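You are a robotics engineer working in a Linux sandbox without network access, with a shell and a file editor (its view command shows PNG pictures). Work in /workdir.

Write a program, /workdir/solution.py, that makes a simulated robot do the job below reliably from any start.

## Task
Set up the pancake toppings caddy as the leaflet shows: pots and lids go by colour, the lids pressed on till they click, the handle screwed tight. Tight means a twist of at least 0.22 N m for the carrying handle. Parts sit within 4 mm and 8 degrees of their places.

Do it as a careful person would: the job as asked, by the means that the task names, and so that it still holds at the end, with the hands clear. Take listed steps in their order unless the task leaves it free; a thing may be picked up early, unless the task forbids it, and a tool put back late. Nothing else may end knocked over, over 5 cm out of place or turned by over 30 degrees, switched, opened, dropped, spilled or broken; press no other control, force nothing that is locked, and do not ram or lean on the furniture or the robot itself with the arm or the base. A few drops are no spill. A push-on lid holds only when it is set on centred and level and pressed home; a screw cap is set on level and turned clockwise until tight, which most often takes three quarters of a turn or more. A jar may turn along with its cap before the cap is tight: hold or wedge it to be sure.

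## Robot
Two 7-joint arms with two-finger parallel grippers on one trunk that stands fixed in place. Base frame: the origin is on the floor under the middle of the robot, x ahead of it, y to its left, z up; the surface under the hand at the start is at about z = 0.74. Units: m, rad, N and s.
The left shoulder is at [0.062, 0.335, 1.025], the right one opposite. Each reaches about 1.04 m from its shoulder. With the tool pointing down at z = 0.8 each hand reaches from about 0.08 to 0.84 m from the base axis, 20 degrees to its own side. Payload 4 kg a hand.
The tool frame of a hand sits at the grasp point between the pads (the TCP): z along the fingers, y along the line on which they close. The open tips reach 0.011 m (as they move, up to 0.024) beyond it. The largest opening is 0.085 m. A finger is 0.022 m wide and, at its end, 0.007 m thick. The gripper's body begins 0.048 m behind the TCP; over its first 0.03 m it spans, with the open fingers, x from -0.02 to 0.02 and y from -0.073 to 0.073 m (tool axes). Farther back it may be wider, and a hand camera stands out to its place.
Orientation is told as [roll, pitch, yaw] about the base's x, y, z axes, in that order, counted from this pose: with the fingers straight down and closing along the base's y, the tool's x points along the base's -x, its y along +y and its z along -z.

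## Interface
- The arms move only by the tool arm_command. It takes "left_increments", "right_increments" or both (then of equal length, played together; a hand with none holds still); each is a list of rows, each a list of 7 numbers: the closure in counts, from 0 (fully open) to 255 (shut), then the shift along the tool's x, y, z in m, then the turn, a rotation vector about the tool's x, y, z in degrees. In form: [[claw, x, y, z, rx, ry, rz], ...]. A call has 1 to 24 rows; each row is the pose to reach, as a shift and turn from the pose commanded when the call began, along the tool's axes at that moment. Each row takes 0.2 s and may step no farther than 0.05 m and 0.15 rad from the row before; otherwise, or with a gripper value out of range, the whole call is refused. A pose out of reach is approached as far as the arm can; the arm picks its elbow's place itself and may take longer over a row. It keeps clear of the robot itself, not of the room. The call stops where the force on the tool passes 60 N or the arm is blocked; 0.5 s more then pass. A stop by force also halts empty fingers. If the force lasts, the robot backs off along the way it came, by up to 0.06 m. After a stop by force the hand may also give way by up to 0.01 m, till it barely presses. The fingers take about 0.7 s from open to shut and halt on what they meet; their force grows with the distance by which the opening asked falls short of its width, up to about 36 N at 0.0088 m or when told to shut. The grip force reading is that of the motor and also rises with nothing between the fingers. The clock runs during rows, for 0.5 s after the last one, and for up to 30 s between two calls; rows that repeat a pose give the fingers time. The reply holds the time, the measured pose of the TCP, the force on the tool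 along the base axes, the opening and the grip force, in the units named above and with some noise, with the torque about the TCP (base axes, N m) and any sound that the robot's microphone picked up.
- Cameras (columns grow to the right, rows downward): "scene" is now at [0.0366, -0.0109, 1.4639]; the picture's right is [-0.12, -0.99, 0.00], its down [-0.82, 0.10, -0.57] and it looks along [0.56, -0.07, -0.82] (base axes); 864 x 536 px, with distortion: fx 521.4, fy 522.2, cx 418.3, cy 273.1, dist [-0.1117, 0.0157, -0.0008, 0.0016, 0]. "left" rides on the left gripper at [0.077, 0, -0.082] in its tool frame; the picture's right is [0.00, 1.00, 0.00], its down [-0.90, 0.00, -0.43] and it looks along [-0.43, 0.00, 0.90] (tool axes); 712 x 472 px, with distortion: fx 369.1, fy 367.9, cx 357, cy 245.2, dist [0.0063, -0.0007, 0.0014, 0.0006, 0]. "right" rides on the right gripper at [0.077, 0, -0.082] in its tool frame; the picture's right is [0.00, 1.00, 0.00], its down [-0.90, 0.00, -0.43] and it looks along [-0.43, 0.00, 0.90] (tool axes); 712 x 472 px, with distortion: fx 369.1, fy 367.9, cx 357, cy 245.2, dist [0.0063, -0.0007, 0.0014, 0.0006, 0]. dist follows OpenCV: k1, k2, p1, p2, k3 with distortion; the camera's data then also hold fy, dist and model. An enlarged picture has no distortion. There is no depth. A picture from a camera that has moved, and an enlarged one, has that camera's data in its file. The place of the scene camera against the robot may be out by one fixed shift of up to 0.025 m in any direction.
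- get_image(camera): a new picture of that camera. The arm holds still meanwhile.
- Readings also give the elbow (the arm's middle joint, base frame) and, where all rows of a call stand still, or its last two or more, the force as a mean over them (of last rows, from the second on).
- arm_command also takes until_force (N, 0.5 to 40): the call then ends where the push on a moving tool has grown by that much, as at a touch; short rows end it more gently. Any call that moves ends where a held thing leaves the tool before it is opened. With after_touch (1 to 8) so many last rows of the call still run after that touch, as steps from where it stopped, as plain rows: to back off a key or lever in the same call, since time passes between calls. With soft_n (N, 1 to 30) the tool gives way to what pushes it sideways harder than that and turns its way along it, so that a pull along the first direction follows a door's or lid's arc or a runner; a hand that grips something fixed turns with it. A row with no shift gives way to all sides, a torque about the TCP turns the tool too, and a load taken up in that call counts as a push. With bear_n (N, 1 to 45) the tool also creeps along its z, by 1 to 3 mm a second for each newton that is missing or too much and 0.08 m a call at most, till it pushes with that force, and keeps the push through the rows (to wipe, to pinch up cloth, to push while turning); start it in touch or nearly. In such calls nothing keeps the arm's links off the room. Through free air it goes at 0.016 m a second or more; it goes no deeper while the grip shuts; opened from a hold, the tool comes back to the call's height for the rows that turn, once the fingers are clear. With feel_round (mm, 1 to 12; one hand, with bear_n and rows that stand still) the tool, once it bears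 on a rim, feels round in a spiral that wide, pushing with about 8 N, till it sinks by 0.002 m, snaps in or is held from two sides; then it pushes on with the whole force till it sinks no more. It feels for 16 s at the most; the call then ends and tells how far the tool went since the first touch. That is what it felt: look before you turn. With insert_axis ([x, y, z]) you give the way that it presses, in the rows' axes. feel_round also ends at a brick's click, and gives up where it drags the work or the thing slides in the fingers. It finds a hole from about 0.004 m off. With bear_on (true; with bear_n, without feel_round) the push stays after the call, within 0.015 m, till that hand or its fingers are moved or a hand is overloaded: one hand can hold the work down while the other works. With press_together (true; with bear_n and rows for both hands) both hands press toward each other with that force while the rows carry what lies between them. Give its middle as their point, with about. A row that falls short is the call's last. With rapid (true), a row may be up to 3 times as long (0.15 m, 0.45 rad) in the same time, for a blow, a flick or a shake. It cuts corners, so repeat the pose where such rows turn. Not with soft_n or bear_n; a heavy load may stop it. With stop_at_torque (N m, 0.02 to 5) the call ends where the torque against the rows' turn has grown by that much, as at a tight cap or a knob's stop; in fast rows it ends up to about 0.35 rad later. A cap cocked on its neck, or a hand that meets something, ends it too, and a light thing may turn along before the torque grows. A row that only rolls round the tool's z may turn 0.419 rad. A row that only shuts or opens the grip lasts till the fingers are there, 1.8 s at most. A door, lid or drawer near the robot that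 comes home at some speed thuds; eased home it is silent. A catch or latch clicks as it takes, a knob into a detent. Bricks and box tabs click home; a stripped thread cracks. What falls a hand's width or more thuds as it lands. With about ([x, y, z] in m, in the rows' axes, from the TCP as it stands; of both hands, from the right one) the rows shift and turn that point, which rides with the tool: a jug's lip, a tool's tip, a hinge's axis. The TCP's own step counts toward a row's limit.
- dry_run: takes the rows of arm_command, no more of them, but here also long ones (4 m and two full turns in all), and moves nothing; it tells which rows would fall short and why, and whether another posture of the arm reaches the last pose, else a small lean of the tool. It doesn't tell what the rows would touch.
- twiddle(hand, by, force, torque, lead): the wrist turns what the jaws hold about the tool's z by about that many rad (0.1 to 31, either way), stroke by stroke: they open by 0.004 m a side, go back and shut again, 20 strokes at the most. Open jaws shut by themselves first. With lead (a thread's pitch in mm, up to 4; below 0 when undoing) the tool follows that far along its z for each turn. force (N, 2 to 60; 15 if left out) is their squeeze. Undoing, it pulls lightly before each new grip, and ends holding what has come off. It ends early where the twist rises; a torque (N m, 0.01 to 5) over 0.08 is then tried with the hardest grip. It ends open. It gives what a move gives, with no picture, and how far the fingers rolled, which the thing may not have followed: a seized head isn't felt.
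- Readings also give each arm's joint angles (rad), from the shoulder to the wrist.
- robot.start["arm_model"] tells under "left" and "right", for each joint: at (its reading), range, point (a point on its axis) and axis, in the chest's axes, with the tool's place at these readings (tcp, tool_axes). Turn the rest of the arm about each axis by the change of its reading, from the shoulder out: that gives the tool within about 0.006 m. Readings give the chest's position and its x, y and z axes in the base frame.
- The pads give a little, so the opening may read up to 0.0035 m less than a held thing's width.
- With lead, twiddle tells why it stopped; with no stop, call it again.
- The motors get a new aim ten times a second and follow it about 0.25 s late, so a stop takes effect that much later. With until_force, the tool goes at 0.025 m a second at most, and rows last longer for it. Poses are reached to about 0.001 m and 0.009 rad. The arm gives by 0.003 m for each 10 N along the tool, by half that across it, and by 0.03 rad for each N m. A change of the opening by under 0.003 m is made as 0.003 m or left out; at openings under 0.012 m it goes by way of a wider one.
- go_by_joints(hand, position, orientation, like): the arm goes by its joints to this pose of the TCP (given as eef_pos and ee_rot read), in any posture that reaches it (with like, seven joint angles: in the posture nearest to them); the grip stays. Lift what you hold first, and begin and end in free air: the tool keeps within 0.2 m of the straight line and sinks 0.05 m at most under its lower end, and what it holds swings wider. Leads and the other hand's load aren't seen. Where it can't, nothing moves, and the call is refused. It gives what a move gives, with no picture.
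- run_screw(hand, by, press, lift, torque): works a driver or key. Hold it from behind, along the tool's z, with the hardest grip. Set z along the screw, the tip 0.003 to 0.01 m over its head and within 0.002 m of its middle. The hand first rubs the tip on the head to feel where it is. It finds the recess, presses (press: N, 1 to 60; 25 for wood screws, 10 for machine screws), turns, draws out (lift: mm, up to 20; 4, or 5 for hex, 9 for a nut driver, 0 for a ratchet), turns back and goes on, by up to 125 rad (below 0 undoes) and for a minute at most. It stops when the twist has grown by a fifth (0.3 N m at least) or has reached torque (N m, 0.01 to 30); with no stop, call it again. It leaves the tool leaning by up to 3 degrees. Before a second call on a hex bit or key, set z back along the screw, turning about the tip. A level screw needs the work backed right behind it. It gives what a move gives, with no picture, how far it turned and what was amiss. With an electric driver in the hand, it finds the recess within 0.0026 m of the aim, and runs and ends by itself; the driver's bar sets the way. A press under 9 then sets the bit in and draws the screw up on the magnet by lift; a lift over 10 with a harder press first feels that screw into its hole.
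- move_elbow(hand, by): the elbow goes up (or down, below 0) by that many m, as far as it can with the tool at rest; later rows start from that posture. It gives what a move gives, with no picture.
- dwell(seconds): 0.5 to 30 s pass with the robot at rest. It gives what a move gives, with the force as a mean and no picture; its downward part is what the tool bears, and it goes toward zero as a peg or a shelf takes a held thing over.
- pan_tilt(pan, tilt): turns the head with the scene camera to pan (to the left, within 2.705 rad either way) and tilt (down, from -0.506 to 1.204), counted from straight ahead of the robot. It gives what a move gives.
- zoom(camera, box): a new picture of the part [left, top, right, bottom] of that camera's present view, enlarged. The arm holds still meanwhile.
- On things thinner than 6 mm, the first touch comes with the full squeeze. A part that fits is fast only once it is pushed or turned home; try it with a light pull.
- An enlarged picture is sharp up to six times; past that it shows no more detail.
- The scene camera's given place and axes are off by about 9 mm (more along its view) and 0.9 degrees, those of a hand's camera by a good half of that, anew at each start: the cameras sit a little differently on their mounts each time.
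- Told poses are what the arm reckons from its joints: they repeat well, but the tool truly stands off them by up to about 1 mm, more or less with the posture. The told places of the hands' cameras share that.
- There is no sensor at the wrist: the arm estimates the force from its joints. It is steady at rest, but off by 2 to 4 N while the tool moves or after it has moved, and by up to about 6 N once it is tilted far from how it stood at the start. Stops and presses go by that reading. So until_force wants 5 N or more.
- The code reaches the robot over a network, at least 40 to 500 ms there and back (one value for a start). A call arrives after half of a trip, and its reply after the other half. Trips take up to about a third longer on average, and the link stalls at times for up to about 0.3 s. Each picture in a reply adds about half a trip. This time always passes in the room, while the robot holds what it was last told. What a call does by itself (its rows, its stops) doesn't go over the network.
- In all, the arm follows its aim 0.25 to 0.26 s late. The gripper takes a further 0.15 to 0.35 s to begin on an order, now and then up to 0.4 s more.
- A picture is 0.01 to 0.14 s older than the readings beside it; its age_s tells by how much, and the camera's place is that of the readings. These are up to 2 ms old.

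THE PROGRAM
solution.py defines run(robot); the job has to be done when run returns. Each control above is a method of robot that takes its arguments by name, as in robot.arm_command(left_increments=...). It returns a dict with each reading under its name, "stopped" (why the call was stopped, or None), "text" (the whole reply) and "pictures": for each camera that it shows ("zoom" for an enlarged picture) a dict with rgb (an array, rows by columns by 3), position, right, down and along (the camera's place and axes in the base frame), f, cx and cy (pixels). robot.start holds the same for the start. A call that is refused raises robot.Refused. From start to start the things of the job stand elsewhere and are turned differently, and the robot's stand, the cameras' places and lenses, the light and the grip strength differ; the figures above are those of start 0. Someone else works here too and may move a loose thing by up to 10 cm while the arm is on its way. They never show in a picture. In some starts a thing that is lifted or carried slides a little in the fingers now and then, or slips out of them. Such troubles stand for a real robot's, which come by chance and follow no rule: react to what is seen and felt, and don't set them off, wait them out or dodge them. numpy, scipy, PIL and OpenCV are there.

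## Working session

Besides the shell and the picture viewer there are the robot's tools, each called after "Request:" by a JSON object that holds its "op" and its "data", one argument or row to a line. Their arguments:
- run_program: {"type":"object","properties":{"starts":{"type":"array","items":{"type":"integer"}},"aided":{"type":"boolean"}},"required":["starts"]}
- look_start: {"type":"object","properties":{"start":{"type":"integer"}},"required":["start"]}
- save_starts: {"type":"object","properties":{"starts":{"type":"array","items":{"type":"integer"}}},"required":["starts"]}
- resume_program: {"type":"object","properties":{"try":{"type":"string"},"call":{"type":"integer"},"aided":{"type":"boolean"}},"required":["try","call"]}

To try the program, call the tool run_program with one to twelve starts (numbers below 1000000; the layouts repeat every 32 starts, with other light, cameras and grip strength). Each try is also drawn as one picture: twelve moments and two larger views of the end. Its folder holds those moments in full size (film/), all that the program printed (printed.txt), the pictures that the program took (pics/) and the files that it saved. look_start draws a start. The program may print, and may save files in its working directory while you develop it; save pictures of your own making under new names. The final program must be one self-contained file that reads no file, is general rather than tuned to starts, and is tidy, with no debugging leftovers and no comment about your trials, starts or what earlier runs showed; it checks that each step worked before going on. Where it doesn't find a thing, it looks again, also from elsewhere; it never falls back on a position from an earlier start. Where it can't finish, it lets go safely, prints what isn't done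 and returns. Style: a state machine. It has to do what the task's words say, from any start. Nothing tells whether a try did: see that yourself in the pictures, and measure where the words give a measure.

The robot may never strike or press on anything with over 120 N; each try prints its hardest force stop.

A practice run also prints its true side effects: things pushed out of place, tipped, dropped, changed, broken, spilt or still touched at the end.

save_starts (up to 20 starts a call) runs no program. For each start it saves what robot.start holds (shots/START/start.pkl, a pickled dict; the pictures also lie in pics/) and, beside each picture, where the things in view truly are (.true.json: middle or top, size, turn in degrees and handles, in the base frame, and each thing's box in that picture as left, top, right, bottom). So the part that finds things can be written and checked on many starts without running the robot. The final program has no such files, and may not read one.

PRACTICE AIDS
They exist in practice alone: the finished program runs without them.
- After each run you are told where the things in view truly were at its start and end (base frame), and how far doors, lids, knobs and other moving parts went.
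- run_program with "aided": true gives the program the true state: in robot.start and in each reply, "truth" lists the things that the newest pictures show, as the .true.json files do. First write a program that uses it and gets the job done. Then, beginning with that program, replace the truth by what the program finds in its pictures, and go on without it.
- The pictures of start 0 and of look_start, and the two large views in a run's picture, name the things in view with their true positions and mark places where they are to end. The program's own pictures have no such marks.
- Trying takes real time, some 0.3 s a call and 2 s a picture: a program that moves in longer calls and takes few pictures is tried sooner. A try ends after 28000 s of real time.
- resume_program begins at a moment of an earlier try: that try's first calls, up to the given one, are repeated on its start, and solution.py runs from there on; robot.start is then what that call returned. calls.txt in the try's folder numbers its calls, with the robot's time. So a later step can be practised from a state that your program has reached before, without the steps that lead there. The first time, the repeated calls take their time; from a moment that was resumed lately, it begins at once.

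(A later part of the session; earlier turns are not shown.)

```bash
cd /workdir; ls; wc -l src/*; cat dev/build.sh
```

```text
dev
pics
runs
shots
solution.py
src
start0
    18 src/00_head.py
   164 src/10_geometry.py
   141 src/20_models.py
   453 src/30_vision.py
   225 src/40_arm.py
   391 src/50_things.py
   231 src/60_planning.py
   477 src/70_job.py
  2100 total
#!/bin/bash
# build.sh [extra files...]  -> solution.py
cd /workdir; cat src/*.py "$@" > solution.py; python3 -c "import ast;ast.parse(open('/workdir/solution.py').read())"
```

```bash
cd /workdir; cat src/00_head* src/10_geometry* src/20_models*
```

```text
"""Sets up the pancake toppings caddy in the leaflet's order.

Two ice packs go into the cooler, the deck goes on top and the handle is screwed onto the post;
then come the pots and their lids, by colour, and last the four spoons. `Job` is the state machine.
"""

import contextlib
import copy
import enum
import functools
import itertools
from collections import Counter, namedtuple

import cv2
import numpy as np
from scipy.spatial import ConvexHull
from scipy.spatial.transform import Rotation

# --------------------------------------------------------------------------------------
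# Geometry: a pose is a 4 x 4 matrix in metres; bodies are convex.
# --------------------------------------------------------------------------------------

TABLE = 0.74
FINGERS_DOWN = np.diag([-1.0, 1.0, -1.0])


def pose(position=(0, 0, 0), rotation=None):
    result = np.eye(4)
    result[:3, 3] = position
    if rotation is not None:
        result[:3, :3] = rotation
    return result


def shift(x=0.0, y=0.0, z=0.0):
    return pose((x, y, z))


def turn(axis, angle):
    i, j = {"x": (1, 2), "y": (2, 0), "z": (0, 1)}[axis]
    result = np.eye(4)
    result[[i, j, j, i], [i, j, i, j]] = np.cos(angle), np.cos(angle), np.sin(angle), -np.sin(angle)
    return result


def level(position, yaw=0.0):
    return pose(position) @ turn("z", yaw)


def from_step(step):
    return pose(step[:3], Rotation.from_rotvec(step[3:]).as_matrix())


def to_step(transform):
    return np.r_[transform[:3, 3], Rotation.from_matrix(transform[:3, :3]).as_rotvec()]


def inverse(transform):
    back = transform[:3, :3].T
    return pose(-back @ transform[:3, 3], back)


def moved(transform, points):
    return np.asarray(points, float) @ transform[:3, :3].T + transform[:3, 3]


def place_of(transform):
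    return transform[:3, 3]


def tilt_of(transform):
    return np.arccos(np.clip(transform[2, 2], -1, 1))


def bearing(vector):
    return np.arctan2(vector[1], vector[0])


def wrapped(angle):
    return (angle + np.pi) % (2 * np.pi) - np.pi


def length(vector):
    return float(np.linalg.norm(vector))


def apart(first, second):
    return length(place_of(first) - place_of(second))


@functools.cache
def turns(degrees):
    """Turns about z, so many degrees apart."""
    return [turn("z", angle) for angle in np.radians(np.arange(0, 360, degrees))]


def disc(radius, z, x=0.0, y=0.0):
    angles = np.linspace(0, 2 * np.pi, 48, endpoint=False)
    return np.c_[x + radius * np.cos(angles), y + radius * np.sin(angles), np.full(len(angles), z)]


def lathe(profile, x=0.0, y=0.0):
    """A body of revolution from (radius, height) pairs."""
    return np.vstack([disc(radius, z, x, y) for radius, z in profile])


def block(low, high):
    return np.array(list(itertools.product(*zip(low, high))), float)


def panel(half_x, half_y, z):
    return block((-half_x, -half_y, z), (half_x, half_y, z))[::2]


def rounded_block(half_x, half_y, height, radius):
    directions = np.array([(np.cos(a) * np.cos(b), np.sin(a) * np.cos(b), np.sin(b))
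                           for a in np.radians(np.arange(7.5, 360, 15))
                           for b in np.radians(np.arange(-82.5, 90, 15))])
    core = np.array([half_x, half_y, height / 2]) - radius
    return np.sign(directions) * core + radius * directions + (0, 0, height / 2)


class Solid:
    """A convex body, for clearance and for lines of sight."""

    def __init__(self, points, planes=None):
        if planes is None:
            hull = ConvexHull(points)
            points, planes = points[hull.vertices], np.unique(hull.equations.round(4), axis=0)
        self.points, self.planes = points, planes
        self.low, self.high = points.min(0), points.max(0)

    def at(self, where):
        return Solid(moved(where, self.points), self.planes @ inverse(where))

    def distance(self, points, horizon):
        """How near the points come, if that is less than the horizon."""
        reach = max(horizon, 0)
        near = points[np.all((points > self.low - reach) & (points < self.high + reach), axis=1)]
        return (near @ self.planes[:, :3].T + self.planes[:, 3]).max(1).min(initial=horizon)

    def entry(self, eye, rays, margin):
        """How far each unit ray from the eye goes till it enters the body, grown by the margin; inf if it misses."""
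        beside = np.linalg.norm(np.cross(rays, (self.low + self.high) / 2 - eye), axis=1)
        near = beside < length(self.high - self.low) / 2 + margin
        slopes = rays[near] @ self.planes[:, :3].T + 1e-12
        crossings = (margin - self.planes @ np.r_[eye, 1]) / slopes
        enter, leave = np.where(slopes < 0, crossings, 0).max(1), np.where(slopes > 0, crossings, 9).min(1)
        depths = np.full(len(rays), np.inf)
        depths[near] = np.where(enter < leave, enter, np.inf)
        return depths

    def hides(self, eye, points, margin=0.002):
        """Which points lie behind the body, grown by the margin, as seen from the eye."""
        spans = np.linalg.norm(points - eye, axis=1)
        return self.entry(eye, (points - eye) / spans[:, None], margin) < spans - 3 * margin

    def skin(self, spacing):
        """Points spread over the surface."""
        clouds = [self.points]
        for a, b, c in self.points[ConvexHull(self.points).simplices]:
            count = int(max(length(a - b), length(b - c), length(c - a)) / spacing * 1.5) + 1
            i, j = np.tril_indices(count + 1)
            clouds.append(a + np.outer(count - i, b - a) / count + np.outer(j, c - a) / count)
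        cloud = np.vstack(clouds)
        return cloud[np.unique(np.round(cloud / spacing), axis=0, return_index=True)[1]]


def nearness(points, solids, horizon):
    """How near the points come to the solids, up to the horizon."""
    low, high, least = points.min(0) - abs(horizon), points.max(0) + abs(horizon), horizon
    for solid in solids:
        if (solid.high > low).all() and (solid.low < high).all():
            least = solid.distance(points, least)
    return least


def clearance(points, solids, horizon):
    """The same with the table included; being flat and well known, it counts as three times as far."""
    return nearness(points, solids, min(horizon, 3 * (points[:, 2].min() - TABLE)))


# --------------------------------------------------------------------------------------
# Models. Each has its origin in the middle of its foot, with z up.
# --------------------------------------------------------------------------------------

# A convex body whose outline shows in `colour`; it `hides` the outlines that fall within it.
# In place of a colour: an "edge" or "opening" has any colour, a "line" shows only through the opening,
# and a "rim" only to the side from which its points run anticlockwise.
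Outline = namedtuple("Outline", "points colour hides", defaults=(True,))
LINES = ("opening", "line")
ANY_EDGE = (*LINES, "edge", "rim")


class Model:
    """`alike` lists the turns that leave the thing as it is.

    Its solid `bodies`, the `patches` of colour by which it is searched for, and the outlines
    that tell how it lies when it has `tumbled`, default to its outlines.
    """

    def __init__(self, outlines, alike=(np.eye(4),), bodies=None, patches=None, tumbled=None):
        self.outlines, self.alike, self.tumbled = outlines, alike, tumbled or outlines
        self.patches = patches or [outline for outline in outlines if outline.colour not in ANY_EDGE]
        self.colour = outlines[0].colour
        self.round = len(alike) > 2
        self.solids = [Solid(body) for body in bodies or [outline.points for outline in outlines]]
        self.points = np.vstack([solid.points for solid in self.solids])
        self.middle = (self.points.min(0) + self.points.max(0)) / 2
        self.radius = np.linalg.norm(self.points - self.middle, axis=1).max()

    def skin(self):
        return np.vstack([solid.skin(0.008) for solid in self.solids])

    def at(self, where):
        return [solid.at(where) for solid in self.solids]


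CORNERS = {"red": (1, -1), "green": (-1, -1), "yellow": (1, 1), "blue": (-1, 1)}
HOLES = {colour: (0.050 * x, 0.039 * y) for colour, (x, y) in CORNERS.items()}
SOCKETS = {colour: (0.095 * x, 0.039 * y) for colour, (x, y) in CORNERS.items()}
BAYS = (0.05, -0.05)
RACK_HOLES = [shift(x, 0, 0.008) for x in (0.075, 0.025, -0.025, -0.075)]

COOLER = Model(
    [Outline(rounded_block(0.115, 0.086, 0.0515, 0.005), "marble", False),
     Outline(panel(0.1065, 0.078, 0.050), "opening", False),
     Outline(disc(0.011, 0.0505), "line", False), Outline(disc(0.003, 0.086), "line", False)]
    + [Outline(panel(0.0293 + ridge, 0.0672 + ridge, 0.0185) + (x, 0, 0), "line", False)
       for x in BAYS for ridge in (0, 0.0021)], turns(180),
    [block((x, -0.086, 0), (x + 0.010, 0.086, 0.052)) for x in (-0.115, 0.105)]
    + [block((-0.115, y, 0), (0.115, y + 0.010, 0.052)) for y in (-0.086, 0.076)]
    + [block((-0.115, -0.086, 0), (0.115, 0.086, 0.010)),
       lathe([(0.011, 0), (0.011, 0.044)]), lathe([(0.004, 0.044), (0.004, 0.086)])])
ICE_PACK = Model([Outline(rounded_block(0.0267, 0.0646, 0.016, 0.003) + (0, 0, 0.001), "ice")], turns(180),
                 [block((-0.027, -0.065, 0), (0.027, 0.065, 0.017))])
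DECK_PLATE = block((-0.115, -0.086, 0.005), (0.115, 0.086, 0.013))
DECK_STUBS = [lathe([(0.014, 0.013), (0.014, 0.029)])] + [
    lathe([(0.0105, 0.013), (0.0105, 0.025)], x, y) for x, y in SOCKETS.values()]
DECK = Model(
    [Outline(DECK_PLATE, "wood", False)]
    + [Outline(disc(0.0325, 0.013, x, y), colour, False) for colour, (x, y) in HOLES.items()]
    + [Outline(stub, None) for stub in DECK_STUBS],
    bodies=[DECK_PLATE, block((-0.104, -0.075, 0), (0.104, 0.075, 0.005))] + DECK_STUBS)
HANDLE = Model([Outline(lathe(profile), "black") for profile in (
    [(0.008, 0.041), (0.018, 0.047), (0.018, 0.061), (0.0172, 0.0632), (0.015, 0.064)],
    [(0.008, 0.024), (0.008, 0.041)],
    [(0.011, 0), (0.011, 0.016), (0.008, 0.024)])], turns(15))
POT_BODY = lathe([(0.0225, 0), (0.026, 0.0035), (0.026, 0.052)])
POTS = {colour: Model([Outline(disc(0.0259, 0.0515), colour, False)], turns(15), [POT_BODY],
                      [Outline(POT_BODY, colour, False)] + [Outline(disc(0.022, 0.049), "cream")] * (colour == "blue"),
                      [Outline(POT_BODY, colour, False), Outline(disc(0.0233, 0.0515), "rim", False)])
        for colour in CORNERS}
LID_BODIES = [lathe([(0.0287, 0), (0.0287, 0.010)]), lathe([(0.0095, 0.010), (0.0090, 0.024)])]
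LID_RIMS = [Outline(disc(0.0088, 0.024), "rim", False), Outline(disc(0.0265, 0)[::-1], "rim", False)]
LIDS = {colour: Model(bodies := [Outline(body, colour) for body in LID_BODIES], turns(15), tumbled=bodies + LID_RIMS)
        for colour in CORNERS}
SPOON_BOWL = lathe([(np.cos(u), np.sin(u)) for u in np.linspace(0, 1.4, 5)])[::2, [0, 2, 1]] * (0.012, 0.006, 0.0175)
SPOON = Model([Outline(lathe([(0.0054, 0), (0.0054, 0.080)]), "black"), Outline(SPOON_BOWL + (0, -0.0022, 0.105), "edge"),
               Outline(lathe([(0.0025, 0.080), (0.0025, 0.089)]), None)])
RACK_BODIES = [block((-0.095, -0.024, 0), (0.1005, 0.024, 0.030)), block((0.1005, -0.024, 0), (0.1545, 0.024, 0.008)),
               lathe([(0.0035, 0.008), (0.0035, 0.020)], 0.128)]
RACK = Model([Outline(body, "wood") for body in RACK_BODIES[:2]] + [Outline(RACK_BODIES[0][1::2], "opening", False)],
             bodies=RACK_BODIES)


def on_leaflet(points):
    """From (rightward, upward) on the leaflet's leaning board to its model's frame."""
    across, upward = np.array(points, float).T[:2]
    return np.c_[upward * np.sin(0.52), -across, upward * np.cos(0.52)]


LEAFLET_BOARD = on_leaflet(block((-0.212, 0), (0.212, 0.305)))
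LEAFLET = Model(
    [Outline(on_leaflet(block((0.054, 0.013), (0.146, 0.082))), "wood", False),
     Outline(on_leaflet([(0.032, 0.250), (0.088, 0.233), (0.070, 0.201), (0.010, 0.223)]), "wood", False),
     Outline(on_leaflet([(-0.068, 0.248), (-0.048, 0.243), (-0.067, 0.217), (-0.083, 0.222)]), "ice", False)]
    + [Outline(on_leaflet(disc(0.013, 0, 0.100 + 0.020 * x, 0.0475 + 0.0155 * y)), colour, False)
       for colour, (x, y) in CORNERS.items()],
    bodies=[np.vstack([LEAFLET_BOARD, LEAFLET_BOARD * (1.3, 1, 0)])])

# The wall, and the end of the table where other work stands.
SURROUNDINGS = [Solid(block((0.98, -1.0, TABLE), (1.2, 1.0, 1.6))), Solid(block((0.3, 0.62, TABLE), (1.0, 1.0, 0.95)))]

FULL_OPENING = 0.085
FINGER_HALF_WIDTH = 0.011
HAND_CAMERA = np.array([0.077, 0.0, -0.082])
WRIST = np.array([0.0, 0.0, -0.309])
HAND_BODY = [Solid(body) for body in (
    block((-0.016, -0.022, -0.095), (0.016, 0.022, -0.047)),
    lathe([(0.038, -0.092), (0.040, -0.160), (0.047, -0.200), (0.047, -0.360)]),
    block((-0.056, -0.022, -0.123), (-0.030, 0.022, -0.078)),
    block((0.060, -0.016, -0.120), (0.098, 0.016, -0.079)),
    block((0.035, -0.047, -0.182), (0.079, 0.047, -0.124)))]

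Hand = namedtuple("Hand", "fingers solids skin")


def finger_reach(opening):
    """How far the finger tips stand beyond the tool point; they swing on a link."""
    return np.sqrt(0.0575 ** 2 - (opening / 2 - 0.0055) ** 2) - 0.033


@functools.cache
def hand_model(opening_mm):
    """The gripper and the wrist in the tool frame: the fingers' model, all solids, and points over their surface."""
    half, tip = opening_mm / 2000, finger_reach(opening_mm / 1000)
    linkage = [(0.0135, half, tip - 0.038), (0.0135, half + 0.014, tip - 0.036), (0.0135, half + 0.032, tip - 0.044),
               (0.0135, 0.064 + 0.2 * half, -0.062 - 0.65 * half), (0.0195, 0.006, -0.085),
               (0.0195, half + 0.002, tip - 0.058)]
    pad = block((-FINGER_HALF_WIDTH, half, tip - 0.038), (FINGER_HALF_WIDTH, half + 0.0075, tip))
    pad_outline = block((-FINGER_HALF_WIDTH, half + 0.0002, tip - 0.038), (0.0085, half + 0.0085, tip - 0.0005))
    backing = [block((-0.009, half + 0.0075, tip - 0.038), (0.009, half + 0.0135, tip - 0.006)),
               np.array([(side * x, y, z) for x, y, z in linkage for side in (-1, 1)])]
    mirrors = ((1, 1, 1), (1, -1, 1))
    fingers = Model([Outline(body * mirror, "black" if body is pad_outline else None)
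                     for mirror in mirrors for body in [pad_outline] + backing],
                    bodies=[body * mirror for mirror in mirrors for body in [pad] + backing])
    skin = [solid.skin(0.006) for solid in fingers.solids] + [solid.skin(0.012) for solid in HAND_BODY]
    return Hand(fingers, fingers.solids + HAND_BODY, np.vstack(skin))
```

```bash
cd /workdir; cat src/30_vision*
```

```text
# --------------------------------------------------------------------------------------
# Vision: outlines of the models are matched to colour edges in the pictures.
# --------------------------------------------------------------------------------------

# Colours as multiples of the table's colour, and the least saturation at which they count.
COLOURS = {
    "red": ((0.95, 0.27, 0.23), 0.35), "green": ((0.32, 0.66, 0.29), 0.30),
    "yellow": ((1.20, 0.93, 0.16), 0.66), "blue": ((0.25, 0.48, 0.97), 0.35),
    "ice": ((0.44, 0.97, 1.27), 0.35), "wood": ((1.05, 0.77, 0.48), 0.28),
}
HUE_TOLERANCE = {"red": 0.40, "green": 0.40, "yellow": 0.25, "blue": 0.25, "ice": 0.22, "wood": 0.22}

# Where a colour is probed, as distances outward from its outline, and with what weight.
PROBES = {"marble": {-0.045: 0.4, -0.025: 0.3, -0.005: 0.3, 0.010: -0.5, 0.020: -0.5}}

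MOUNT_FREEDOM = np.array([0.01, 0.01, 0.01, 0.015, 0.015, 0.015])
WORK_AREA = np.array([(0.26, -0.66), (0.98, 0.62)])

Trace = namedtuple("Trace", "points normals pixels found merits")


def ramp(value, low, high):
    return np.clip((value - low) / (high - low), 0, 1)


def tint(rgb, colour):
    """Each pixel's saturation toward the colour, and how well its hue agrees (0 to 1)."""
    wanted = np.float32(COLOURS[colour][0]) - np.mean(COLOURS[colour][0], dtype=np.float32)
    brightness = rgb.mean(-1)
    chroma = rgb - brightness[..., None]
    along = chroma @ wanted / length(wanted)
    hue_error = np.arccos(np.clip(along / (np.linalg.norm(chroma, axis=-1) + 1e-6), -1, 1))
    return along / (brightness + 0.02), ramp(hue_error / HUE_TOLERANCE[colour], 1.3, 0.7)


def blueness(rgb):
    return (rgb[..., 2] - rgb[..., 0]) / (rgb[..., 2] + rgb[..., 0] + 0.05)


def likeness(rgb, colour):
    """How much each pixel looks like the colour, from 0 to 1."""
    if colour == "black":
        return ramp(rgb.max(-1), 0.52, 0.22)
    if colour == "cream":
        return ramp(rgb.min(-1) / cv2.blur(rgb.mean(-1), (61, 61)), 1.1, 1.3)
    if colour == "marble":
        grey = np.ptp(cv2.blur(rgb, (3, 3)), axis=-1) < 0.14 * rgb.mean(-1)
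        blue = cv2.GaussianBlur(blueness(rgb) * grey, (0, 0), 1.5)
        return np.where(grey, ramp(cv2.dilate(blue, np.ones((5, 5))), -0.01, 0.05), 0.3)
    saturation, hue = tint(rgb, colour)
    return hue * ramp(saturation / COLOURS[colour][1], 0.8, 1.2)


def told_frame(picture):
    axes = np.c_[picture["right"], picture["down"], picture["along"]]
    return pose(picture["position"], Rotation.from_matrix(axes).as_matrix())


class Camera:
    """What is learnt about one camera: how it sits on its carrier, and its colour cast."""

    def __init__(self, first_picture, carrier):
        self.mount = self.told_mount = inverse(carrier) @ told_frame(first_picture)
        pixels = first_picture["rgb"].reshape(-1, 3).astype(np.float32)
        self.white = np.median(pixels[pixels.sum(1) > np.median(pixels.sum(1))], axis=0)


class View:
    """One picture, with the pose of the camera's carrier and the solids that stand in the way of the view."""

    def __init__(self, picture, camera, carrier, screens):
        self.camera, self.carrier, self.screens = camera, carrier, screens
        self.focal = np.array([picture["f"], picture.get("fy", picture["f"])])
        self.centre = np.array([picture["cx"], picture["cy"]])
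        self.distortion = np.array(picture.get("dist", np.zeros(5)), float)
        self.rgb = picture["rgb"].astype(np.float32) / camera.white
        self.size = np.array(self.rgb.shape[1::-1])

    @property
    def frame(self):
        return self.carrier @ self.camera.mount

    def behind(self, solids):
        """The same picture with more solids in the way."""
        view = copy.copy(self)
        view.screens = self.screens + solids
        return view

    def of_carrier(self):
        """The same picture in the carrier's own frame."""
        view = copy.copy(self)
        view.carrier, view.screens = np.eye(4), []
        return view

    def scale(self, where):
        """Pixels to the metre at a pose."""
        return self.focal[0] / max(apart(self.frame, where), 0.03)

    def project(self, points):
        local = moved(inverse(self.frame), points)
        depth = np.maximum(local[..., 2], 0.005)
        x, y = local[..., 0] / depth, local[..., 1] / depth
        k1, k2, p1, p2, k3 = self.distortion
        r2 = np.minimum(x * x + y * y, 2.0)
        radial = 1 + r2 * (k1 + r2 * (k2 + r2 * k3))
        near = x * x + y * y < 2.0
        return np.stack([x * radial + near * (2 * p1 * x * y + p2 * (r2 + 2 * x * x)),
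                         y * radial + near * (p1 * (r2 + 2 * y * y) + 2 * p2 * x * y)],
                        -1) * self.focal + self.centre

    def rays(self, pixels):
        matrix = np.array([[self.focal[0], 0, self.centre[0]], [0, self.focal[1], self.centre[1]], [0, 0, 1]])
        flat = cv2.undistortPoints(np.array(pixels, float).reshape(-1, 1, 2), matrix, self.distortion)[:, 0]
        rays = np.c_[flat, np.ones(len(flat))] @ self.frame[:3, :3].T
        return rays / np.linalg.norm(rays, axis=1, keepdims=True)

    def on_plane(self, pixels, z):
        """Where the rays through the pixels meet the level plane at height z."""
        eye, rays = place_of(self.frame), self.rays(pixels)
        return eye + rays * ((z - eye[2]) / np.minimum(rays[:, 2:], -1e-3))

    def sample(self, pixels):
        pixels = np.clip(pixels, -9, 2000).astype(np.float32)
        return cv2.remap(self.rgb, pixels[..., 0], pixels[..., 1], cv2.INTER_LINEAR)

    def shows(self, pixels, margin=2):
        return np.all((pixels > margin) & (pixels < self.size - 1 - margin), axis=-1)

    def sees(self, points, screens):
        eye = place_of(self.frame)
        return ~np.any([np.zeros(len(points), bool)] + [screen.hides(eye, points) for screen in screens], axis=0)

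    def faces(self, ring):
        """Whether the ring's points run anticlockwise as seen from here, and not nearly edge on."""
        normal, to_eye = np.cross(ring[1] - ring[0], ring[2] - ring[0]), place_of(self.frame) - ring[0]
        return normal @ to_eye > 0.3 * length(normal) * length(to_eye)

    def hull(self, points):
        """The convex outline of a body: its corners in the picture and their indices."""
        pixels = self.project(points)
        order = cv2.convexHull(pixels.astype(np.float32), returnPoints=False)[:, 0]
        return pixels[order], order


def outward_normals(corners):
    sides = np.roll(corners, -1, 0) - corners
    lengths = np.linalg.norm(sides, axis=1) + 1e-9
    return np.c_[sides[:, 1], -sides[:, 0]] / lengths[:, None], lengths


def covered(corners, pixels, margin):
    normals, _ = outward_normals(corners)
    return (pixels @ normals.T - np.sum(corners * normals, 1)).max(1) < margin


def visible_edges(view, outlines, where, screens):
    """Evenly spaced points on each outline: (colour, model points, pixels, outward normals)."""
    hulls = [view.hull(moved(where, outline.points)) for outline in outlines]
    edges = []
    for index, (outline, (corners, order)) in enumerate(zip(outlines, hulls)):
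        if outline.colour is None or len(order) < 3:
            continue
        if outline.colour == "rim" and not view.faces(moved(where, outline.points)):
            continue
        normals, lengths = outward_normals(corners)
        ends = np.cumsum(lengths)
        along = (np.arange(count := int(np.clip(ends[-1] / 4, 24, 200))) + 0.5) * ends[-1] / count
        side = np.searchsorted(ends, along)
        share = (1 - (ends[side] - along) / lengths[side])[:, None]
        points = outline.points[order[side]] * (1 - share) + outline.points[np.roll(order, -1)[side]] * share
        pixels = view.project(moved(where, points))
        keep = view.shows(pixels, 4)
        for other, (other_corners, _) in enumerate(hulls):
            if other != index and outlines[other].hides and outline.colour not in (*LINES, "rim"):
                keep &= ~covered(other_corners, pixels, 1.0)
            if outline.colour == "line" and outlines[other].colour == "opening":
                keep &= covered(other_corners, pixels, -2.0)
        if keep.any():
            edges.append((outline.colour, points[keep], pixels[keep], normals[side][keep]))
    if not edges:
        return []
    in_sight = view.sees(moved(where, np.vstack([edge[1] for edge in edges])), screens)
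    shares = np.split(in_sight, np.cumsum([len(edge[1]) for edge in edges]))
    return [(colour, *(column[keep] for column in columns))
            for (colour, *columns), keep in zip(edges, shares) if keep.any()]


def edge_merit(rgb, colour):
    """Along profiles sampled every half pixel: edge strength, and how much it looks like the body's edge."""
    inside, outside = np.s_[:, 2:-10], np.s_[:, 10:-2]
    change = rgb[:, 2:] - rgb[:, :-2]
    if colour == "marble":
        summed = np.cumsum(blueness(rgb), axis=1)
        merit = ramp((2 * summed[:, 6:-6] - summed[:, :-12] - summed[:, 12:]) / 6, 0, 0.02)
    elif colour in ANY_EDGE:
        merit = ramp(np.linalg.norm(change, axis=-1)[:, 5:-5], 0.01, 0.08)
    elif colour == "black":
        brightness = rgb.mean(-1)
        merit = ramp(brightness[inside], 0.60, 0.40) * ramp(brightness[outside] / (brightness[inside] + 0.02), 1.2, 2.0)
    else:
        change -= change.mean(-1, keepdims=True)
        saturation, hue = tint(rgb, colour)
        merit = hue[inside] * ramp((saturation[inside] - saturation[outside]) / COLOURS[colour][1], 0.1, 0.6)
    return np.linalg.norm(change, axis=-1), merit


def trace(view, outlines, where, reach):
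    """Searches across the model's outlines, `reach` metres each way, for the real edges."""
    span = int(np.clip(reach * view.scale(where), 2, 40)) + 3
    offsets = np.arange(-2 * span, 2 * span + 1) / 2
    parts = [(np.zeros((0, 3)), np.zeros((0, 2)), np.zeros((0, 2)), np.zeros(0, bool), np.zeros((0, 4 * span - 11)))]
    for colour, points, pixels, normals in visible_edges(view, outlines, where, view.screens):
        across = pixels[:, None] + offsets[:, None] * normals[:, None]
        tangents = normals[:, None, ::-1] * (1, -1)
        sideways = range(-7, 8) if colour in ("marble", *LINES) else range(-1, 2)
        strength, merit = edge_merit(np.mean([view.sample(across + k * tangents) for k in sideways], axis=0), colour)
        before, here, after = strength[:, 4:-6], strength[:, 5:-5], strength[:, 6:-4]
        merit = merit * ((here >= before) & (here > after)) * here / (here + 0.04) * view.shows(across[:, 6:-6], 4)
        best = np.arange(len(points)), np.argmax(merit * (1 - 0.5 * (offsets[6:-6] / span) ** 2), axis=1)
        bend = np.minimum(before[best] - 2 * here[best] + after[best], -1e-6)
        offset = offsets[6:-6][best[1]] + 0.25 * (before[best] - after[best]) / bend
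        parts.append((points, normals, pixels + offset[:, None] * normals, merit[best] > 0.12, merit))
    return Trace(*(np.concatenate(column) for column in zip(*parts)))


def misses(view, edges, where):
    """By how many pixels the traced edges lie outside the model's outline."""
    return np.sum((edges.pixels - view.project(moved(where, edges.points))) * edges.normals, 1)


class Fit:
    """A model's pose under adjustment; `freedom` is how far it may be out along and about the pivot's axes."""

    def __init__(self, model, where, freedom, pivot=None, tumbled=False):
        self.frame = self.guess = level(moved(where, model.middle), bearing(where[:, 1])) if pivot is None else pivot
        self.offset = inverse(self.frame) @ where
        self.outlines = [outline._replace(points=moved(self.offset, outline.points))
                         for outline in (model.tumbled if tumbled else model.outlines)]
        self.freedom = np.maximum(freedom, 1e-6)
        self.traces = []

    @property
    def where(self):
        return self.frame @ self.offset

    @property
    def in_sight(self):
        return sum(len(edges.found) for _, edges in self.traces)

    def hits(self):
        """For each view, the outline's normals and which of its points lie on real edges."""
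        return [(edges.normals, edges.found & (abs(misses(view, edges, self.frame)) < max(1.2, 0.0009 * view.scale(self.frame))))
                for view, edges in self.traces]

    @property
    def matched(self):
        return sum(hit.sum() for _, hit in self.hits())

    @property
    def share(self):
        """The share of the outline that lies on real edges."""
        return self.matched / max(self.in_sight, 12)

    @property
    def support(self):
        """That share; less if the edges that run one way are missing."""
        overall, ways = self.share, disc(1, 0)[:24:2, :2]
        weakest = 0
        for normals, hit in self.hits():
            weights = (normals @ ways.T) ** 8
            weakest += len(hit) * ((hit @ weights + 4 * overall) / (weights.sum(0) + 4)).min()
        return min(overall, 2 * weakest / max(self.in_sight, 12))

    @property
    def merit(self):
        """For choosing between fits: the points that lie closely on edges, less half of all in sight."""
        return sum(np.sum(edges.found / (1 + (misses(view, edges, self.frame) / 1.5) ** 2) - 0.5)
                   for view, edges in self.traces)

    def vote(self, views, reach):
        """Tries all shifts and turns on the table within reach, and takes the one that meets the most edges."""
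        steps = np.linspace(-reach, reach, 25)
        swing = min(reach / np.linalg.norm(self.outlines[0].points, axis=1).max(), self.freedom[5], 0.3)
        trials = np.array(list(itertools.product(steps, steps, np.linspace(-swing, swing, 1 + 10 * (swing > 0.01)))))
        votes = -0.01 * np.linalg.norm(trials, axis=1)
        for view in views:
            edges = trace(view, self.outlines, self.frame, 1.5 * reach)
            if edges.found.any():
                rates = [(misses(view, edges, self.frame) - misses(view, edges, self.frame @ nudge)) * 2000
                         for nudge in (shift(x=0.001), shift(y=0.001), turn("z", 0.001))]
                blur = max(1.5, (steps[1] - steps[0]) * view.scale(self.frame))
                merits = cv2.GaussianBlur(np.pad(edges.merits, ((0, 0), (8, 8))), (31, 1), blur)
                columns = np.clip(trials @ rates + merits.shape[1] / 2, 0, merits.shape[1] - 1).astype(int)
                votes += merits[np.arange(len(merits)), columns].sum(1)
        x, y, yaw = trials[votes.argmax()]
        self.frame = self.frame @ level((x, y, 0), yaw)
        return self

    def retrace(self, views, reach):
        self.traces = [(view, trace(view, self.outlines, self.frame, reach)) for view in views]

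    def refine(self, views, reach):
        """Moves the model onto the edges, searching less far in each round."""
        for reach in narrowing(reach):
            self.retrace(views, reach)
            adjust([self], reach)
        return self


def narrowing(reach):
    return np.geomspace(reach, 0.001, 1 + int(np.log2(reach / 0.0007)))


def adjust(fits, reach, camera=None):
    """Robust least squares over the fits' traced edges, for their poses and optionally a camera's mount."""
    spread = np.concatenate([fit.freedom for fit in fits] + [MOUNT_FREEDOM])
    widths = np.geomspace(reach, 0.0004, 8) if camera else reach * np.array([1.0, 0.5, 0.3, 0.3])
    for width in widths:
        strayed = [to_step(inverse(fit.guess) @ fit.frame) for fit in fits]
        strayed.append(to_step(inverse(camera.told_mount) @ camera.mount) if camera else np.zeros(6))
        matrix, pull = np.diag(spread ** -2.0), -np.concatenate(strayed) / spread ** 2
        for i, fit in enumerate(fits):
            for view, edges in fit.traces:
                to_camera = inverse(view.frame) @ fit.frame
                local = moved(to_camera, edges.points)
                slope = edges.normals * view.focal / local[:, 2:]
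                slope = np.c_[slope, -np.sum(slope * local[:, :2], 1) / local[:, 2]]
                own = slope @ to_camera[:3, :3]
                jacobian = np.zeros((len(local), len(spread)))
                jacobian[:, 6 * i:6 * i + 6] = np.c_[own, np.cross(edges.points, own)]
                if view.camera is camera:
                    jacobian[:, -6:] = -np.c_[slope, np.cross(local, slope)]
                error = misses(view, edges, fit.frame)
                weight = 0.3 * edges.found / (1 + (error / max(width * view.scale(fit.frame), 0.8)) ** 2) ** 2
                matrix += jacobian.T @ (jacobian * weight[:, None])
                pull += jacobian.T @ (error * weight)
        steps = np.linalg.solve(matrix, pull).reshape(-1, 6)
        for fit, step in zip(fits, steps):
            fit.frame = fit.frame @ from_step(step)
        if camera:
            camera.mount = camera.mount @ from_step(steps[-1])


class Search:
    """Slides outlines over the table near a point, scoring in one view for their colour inside and none outside."""

    CELL, LAYER, RIM = 0.003, 0.006, 80

    def __init__(self, view, around, radius):
        half = int(radius / self.CELL) + self.RIM
        self.view = view
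        self.grid = np.moveaxis(np.mgrid[-half:half + 1, -half:half + 1], 0, -1) * self.CELL + around[:2]
        self.places = self.grid[self.RIM:-self.RIM, self.RIM:-self.RIM]
        self.open = np.ones(view.rgb.shape[:2], np.float32)
        for screen in view.screens:
            cv2.fillConvexPoly(self.open, view.hull(screen.points)[0].astype(np.int32), 0)
        self.colour_map = functools.cache(lambda colour: likeness(view.rgb, colour).astype(np.float32) * self.open)
        self.layer = functools.cache(self.layer)

    def layer(self, colour, index):
        """The colour as it shows on a level plane."""
        plane = np.dstack([self.grid, np.full(self.grid.shape[:2], index * self.LAYER)])
        pixels = self.view.project(plane).astype(np.float32)
        return cv2.blur(cv2.remap(self.colour_map(colour), pixels[..., 0], pixels[..., 1], cv2.INTER_LINEAR), (3, 3))

    def scores(self, outlines, stance, lifts=1):
        """The stance's score at each of the places, on the table and lifted layer by layer."""
        view, size = self.view, len(self.places)
        middle = view.on_plane([view.size / 2], TABLE)[0] * (1, 1, 0)
        where = pose(middle) @ stance
        edges = visible_edges(view, outlines, where, [])
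        scores = np.zeros((lifts, size, size), np.float32)
        for colour, points, pixels, normals in edges:
            some = slice(None, None, len(points) // 24 + 1)
            layers = np.round(moved(where, points[some])[:, 2] / self.LAYER).astype(int)
            for offset, sign in PROBES.get(colour, {-0.003: 1, 0.007: -1}).items():
                probes = view.on_plane(pixels[some] + normals[some] * offset * view.scale(where), layers[:, None] * self.LAYER)
                cells = np.clip(np.round((probes - middle)[:, :2] / self.CELL).astype(int) + self.RIM, 0, 2 * self.RIM)
                for lift, score in enumerate(scores):
                    total = sum(self.layer(colour, layer + lift)[i:i + size, j:j + size] for (i, j), layer in zip(cells, layers))
                    score += total * (sign / len(layers) / len(edges))
        return scores * np.all((self.places > WORK_AREA[0]) & (self.places < WORK_AREA[1]), axis=-1)

    def best_places(self, outlines, stances, count):
        """The best (score, pose) pairs on the table, each at another place."""
        scores = np.array([self.scores(outlines, stance)[0] for stance in stances])
        best, results = scores.max(0), []
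        for _ in range(count):
            i, j = np.unravel_index(best.argmax(), best.shape)
            results.append((best[i, j], shift(*self.places[i, j]) @ stances[scores[:, i, j].argmax()]))
            cv2.circle(best, (int(j), int(i)), 9, -1.0, -1)
        return results


def sharp_edges(view):
    """A mask of the picture's thin edges, and the direction of each pixel's gradient (0 to pi)."""
    smooth = cv2.GaussianBlur(np.log(view.rgb + 0.12), (0, 0), 1.2)
    slopes = np.stack([cv2.Sobel(smooth, -1, 1, 0), cv2.Sobel(smooth, -1, 0, 1)])
    strongest = np.sum(slopes ** 2, axis=0).argmax(-1)[None, ..., None]
    across, down = np.take_along_axis(slopes, strongest, -1)[..., 0]
    mask = cv2.Canny((across * 1000).astype(np.int16), (down * 1000).astype(np.int16), 90, 180, L2gradient=True)
    return mask > 0, np.arctan2(down, across) % np.pi


class Portrait:
    """The edges that a held part shows to the hand's camera, as points on the part in the tool's frame."""

    SECTORS = 12

    def __init__(self, view, solids):
        mask, directions = sharp_edges(view)
        eye, rays = place_of(view.frame), view.rays(np.argwhere(mask)[:, ::-1])
        depths = np.min([solid.entry(eye, rays, 0.0008) for solid in solids], axis=0)
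        keep = depths + 0.004 < np.min([screen.entry(eye, rays, 0.0015) for screen in view.screens], axis=0)
        keep = np.flatnonzero(keep)[::keep.sum() // 500 + 1]
        self.points = eye + rays[keep] * depths[keep, None]
        self.sectors = (directions[mask][keep] / np.pi * self.SECTORS).astype(int) % self.SECTORS

    def follow(self, view, spins):
        """Looks for the same edges in a new view; returns how they have moved between the pads, or None."""
        mask, directions = sharp_edges(view)
        distances = np.stack([
            cv2.distanceTransform(np.uint8(~mask | (np.cos(2 * directions - (2 * k + 1) * np.pi / self.SECTORS) < 0.75)),
                                  cv2.DIST_L2, 5) for k in range(self.SECTORS)])

        def scores(motion, trials, blur):
            points = moved(motion, self.points)
            pixels = view.project(points)
            rates = [(view.project(moved(from_step(nudge), points)) - pixels) * 1e4 for nudge in np.eye(6) * 1e-4]
            shifted = np.float32(pixels + 0.5) + np.tensordot(np.float32(trials), np.float32(rates), 1)
            x, y = np.moveaxis(np.clip(shifted, 0, view.size - 1).astype(np.int16), -1, 0)
            return (np.exp(-0.5 * (distances / blur) ** 2)[self.sectors, y, x].mean(1)
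                    - 4 * abs(trials[:, :3] + place_of(motion)).sum(1))

        def grid(step, counts):
            swing = step / np.sqrt(np.mean(np.sum(self.points ** 2, 1)))
            counts = np.minimum(counts, [9, 9, 9, 9, 0.3 / swing, 0.2 / swing * spins]).astype(int)
            return np.array(list(itertools.product(*[range(-n, n + 1) for n in counts]))) * np.repeat([step, swing], 3)

        def polished(motion):
            for step in (0.0006, 0.0003):
                trials = grid(step, [3, 0, 3, 0, 3, 3])
                merits = scores(motion, trials, 1.0)
                motion = from_step(trials[merits.argmax()]) @ motion
            return merits.max(), motion

        coarse = grid(0.0015, [6, 0, 7, 0, 7, 6]) + (0, 0, 0.004, 0, 0, 0)
        starts = coarse[np.argsort(-scores(np.eye(4), coarse, 2.5))[:6]]
        score, motion = max((polished(from_step(start)) for start in starts), key=lambda item: item[0])
        if score < 1.3 * scores(np.eye(4), np.zeros((1, 6)), 1.0)[0]:
            return None
        self.points = moved(motion, self.points)
        return motion
```

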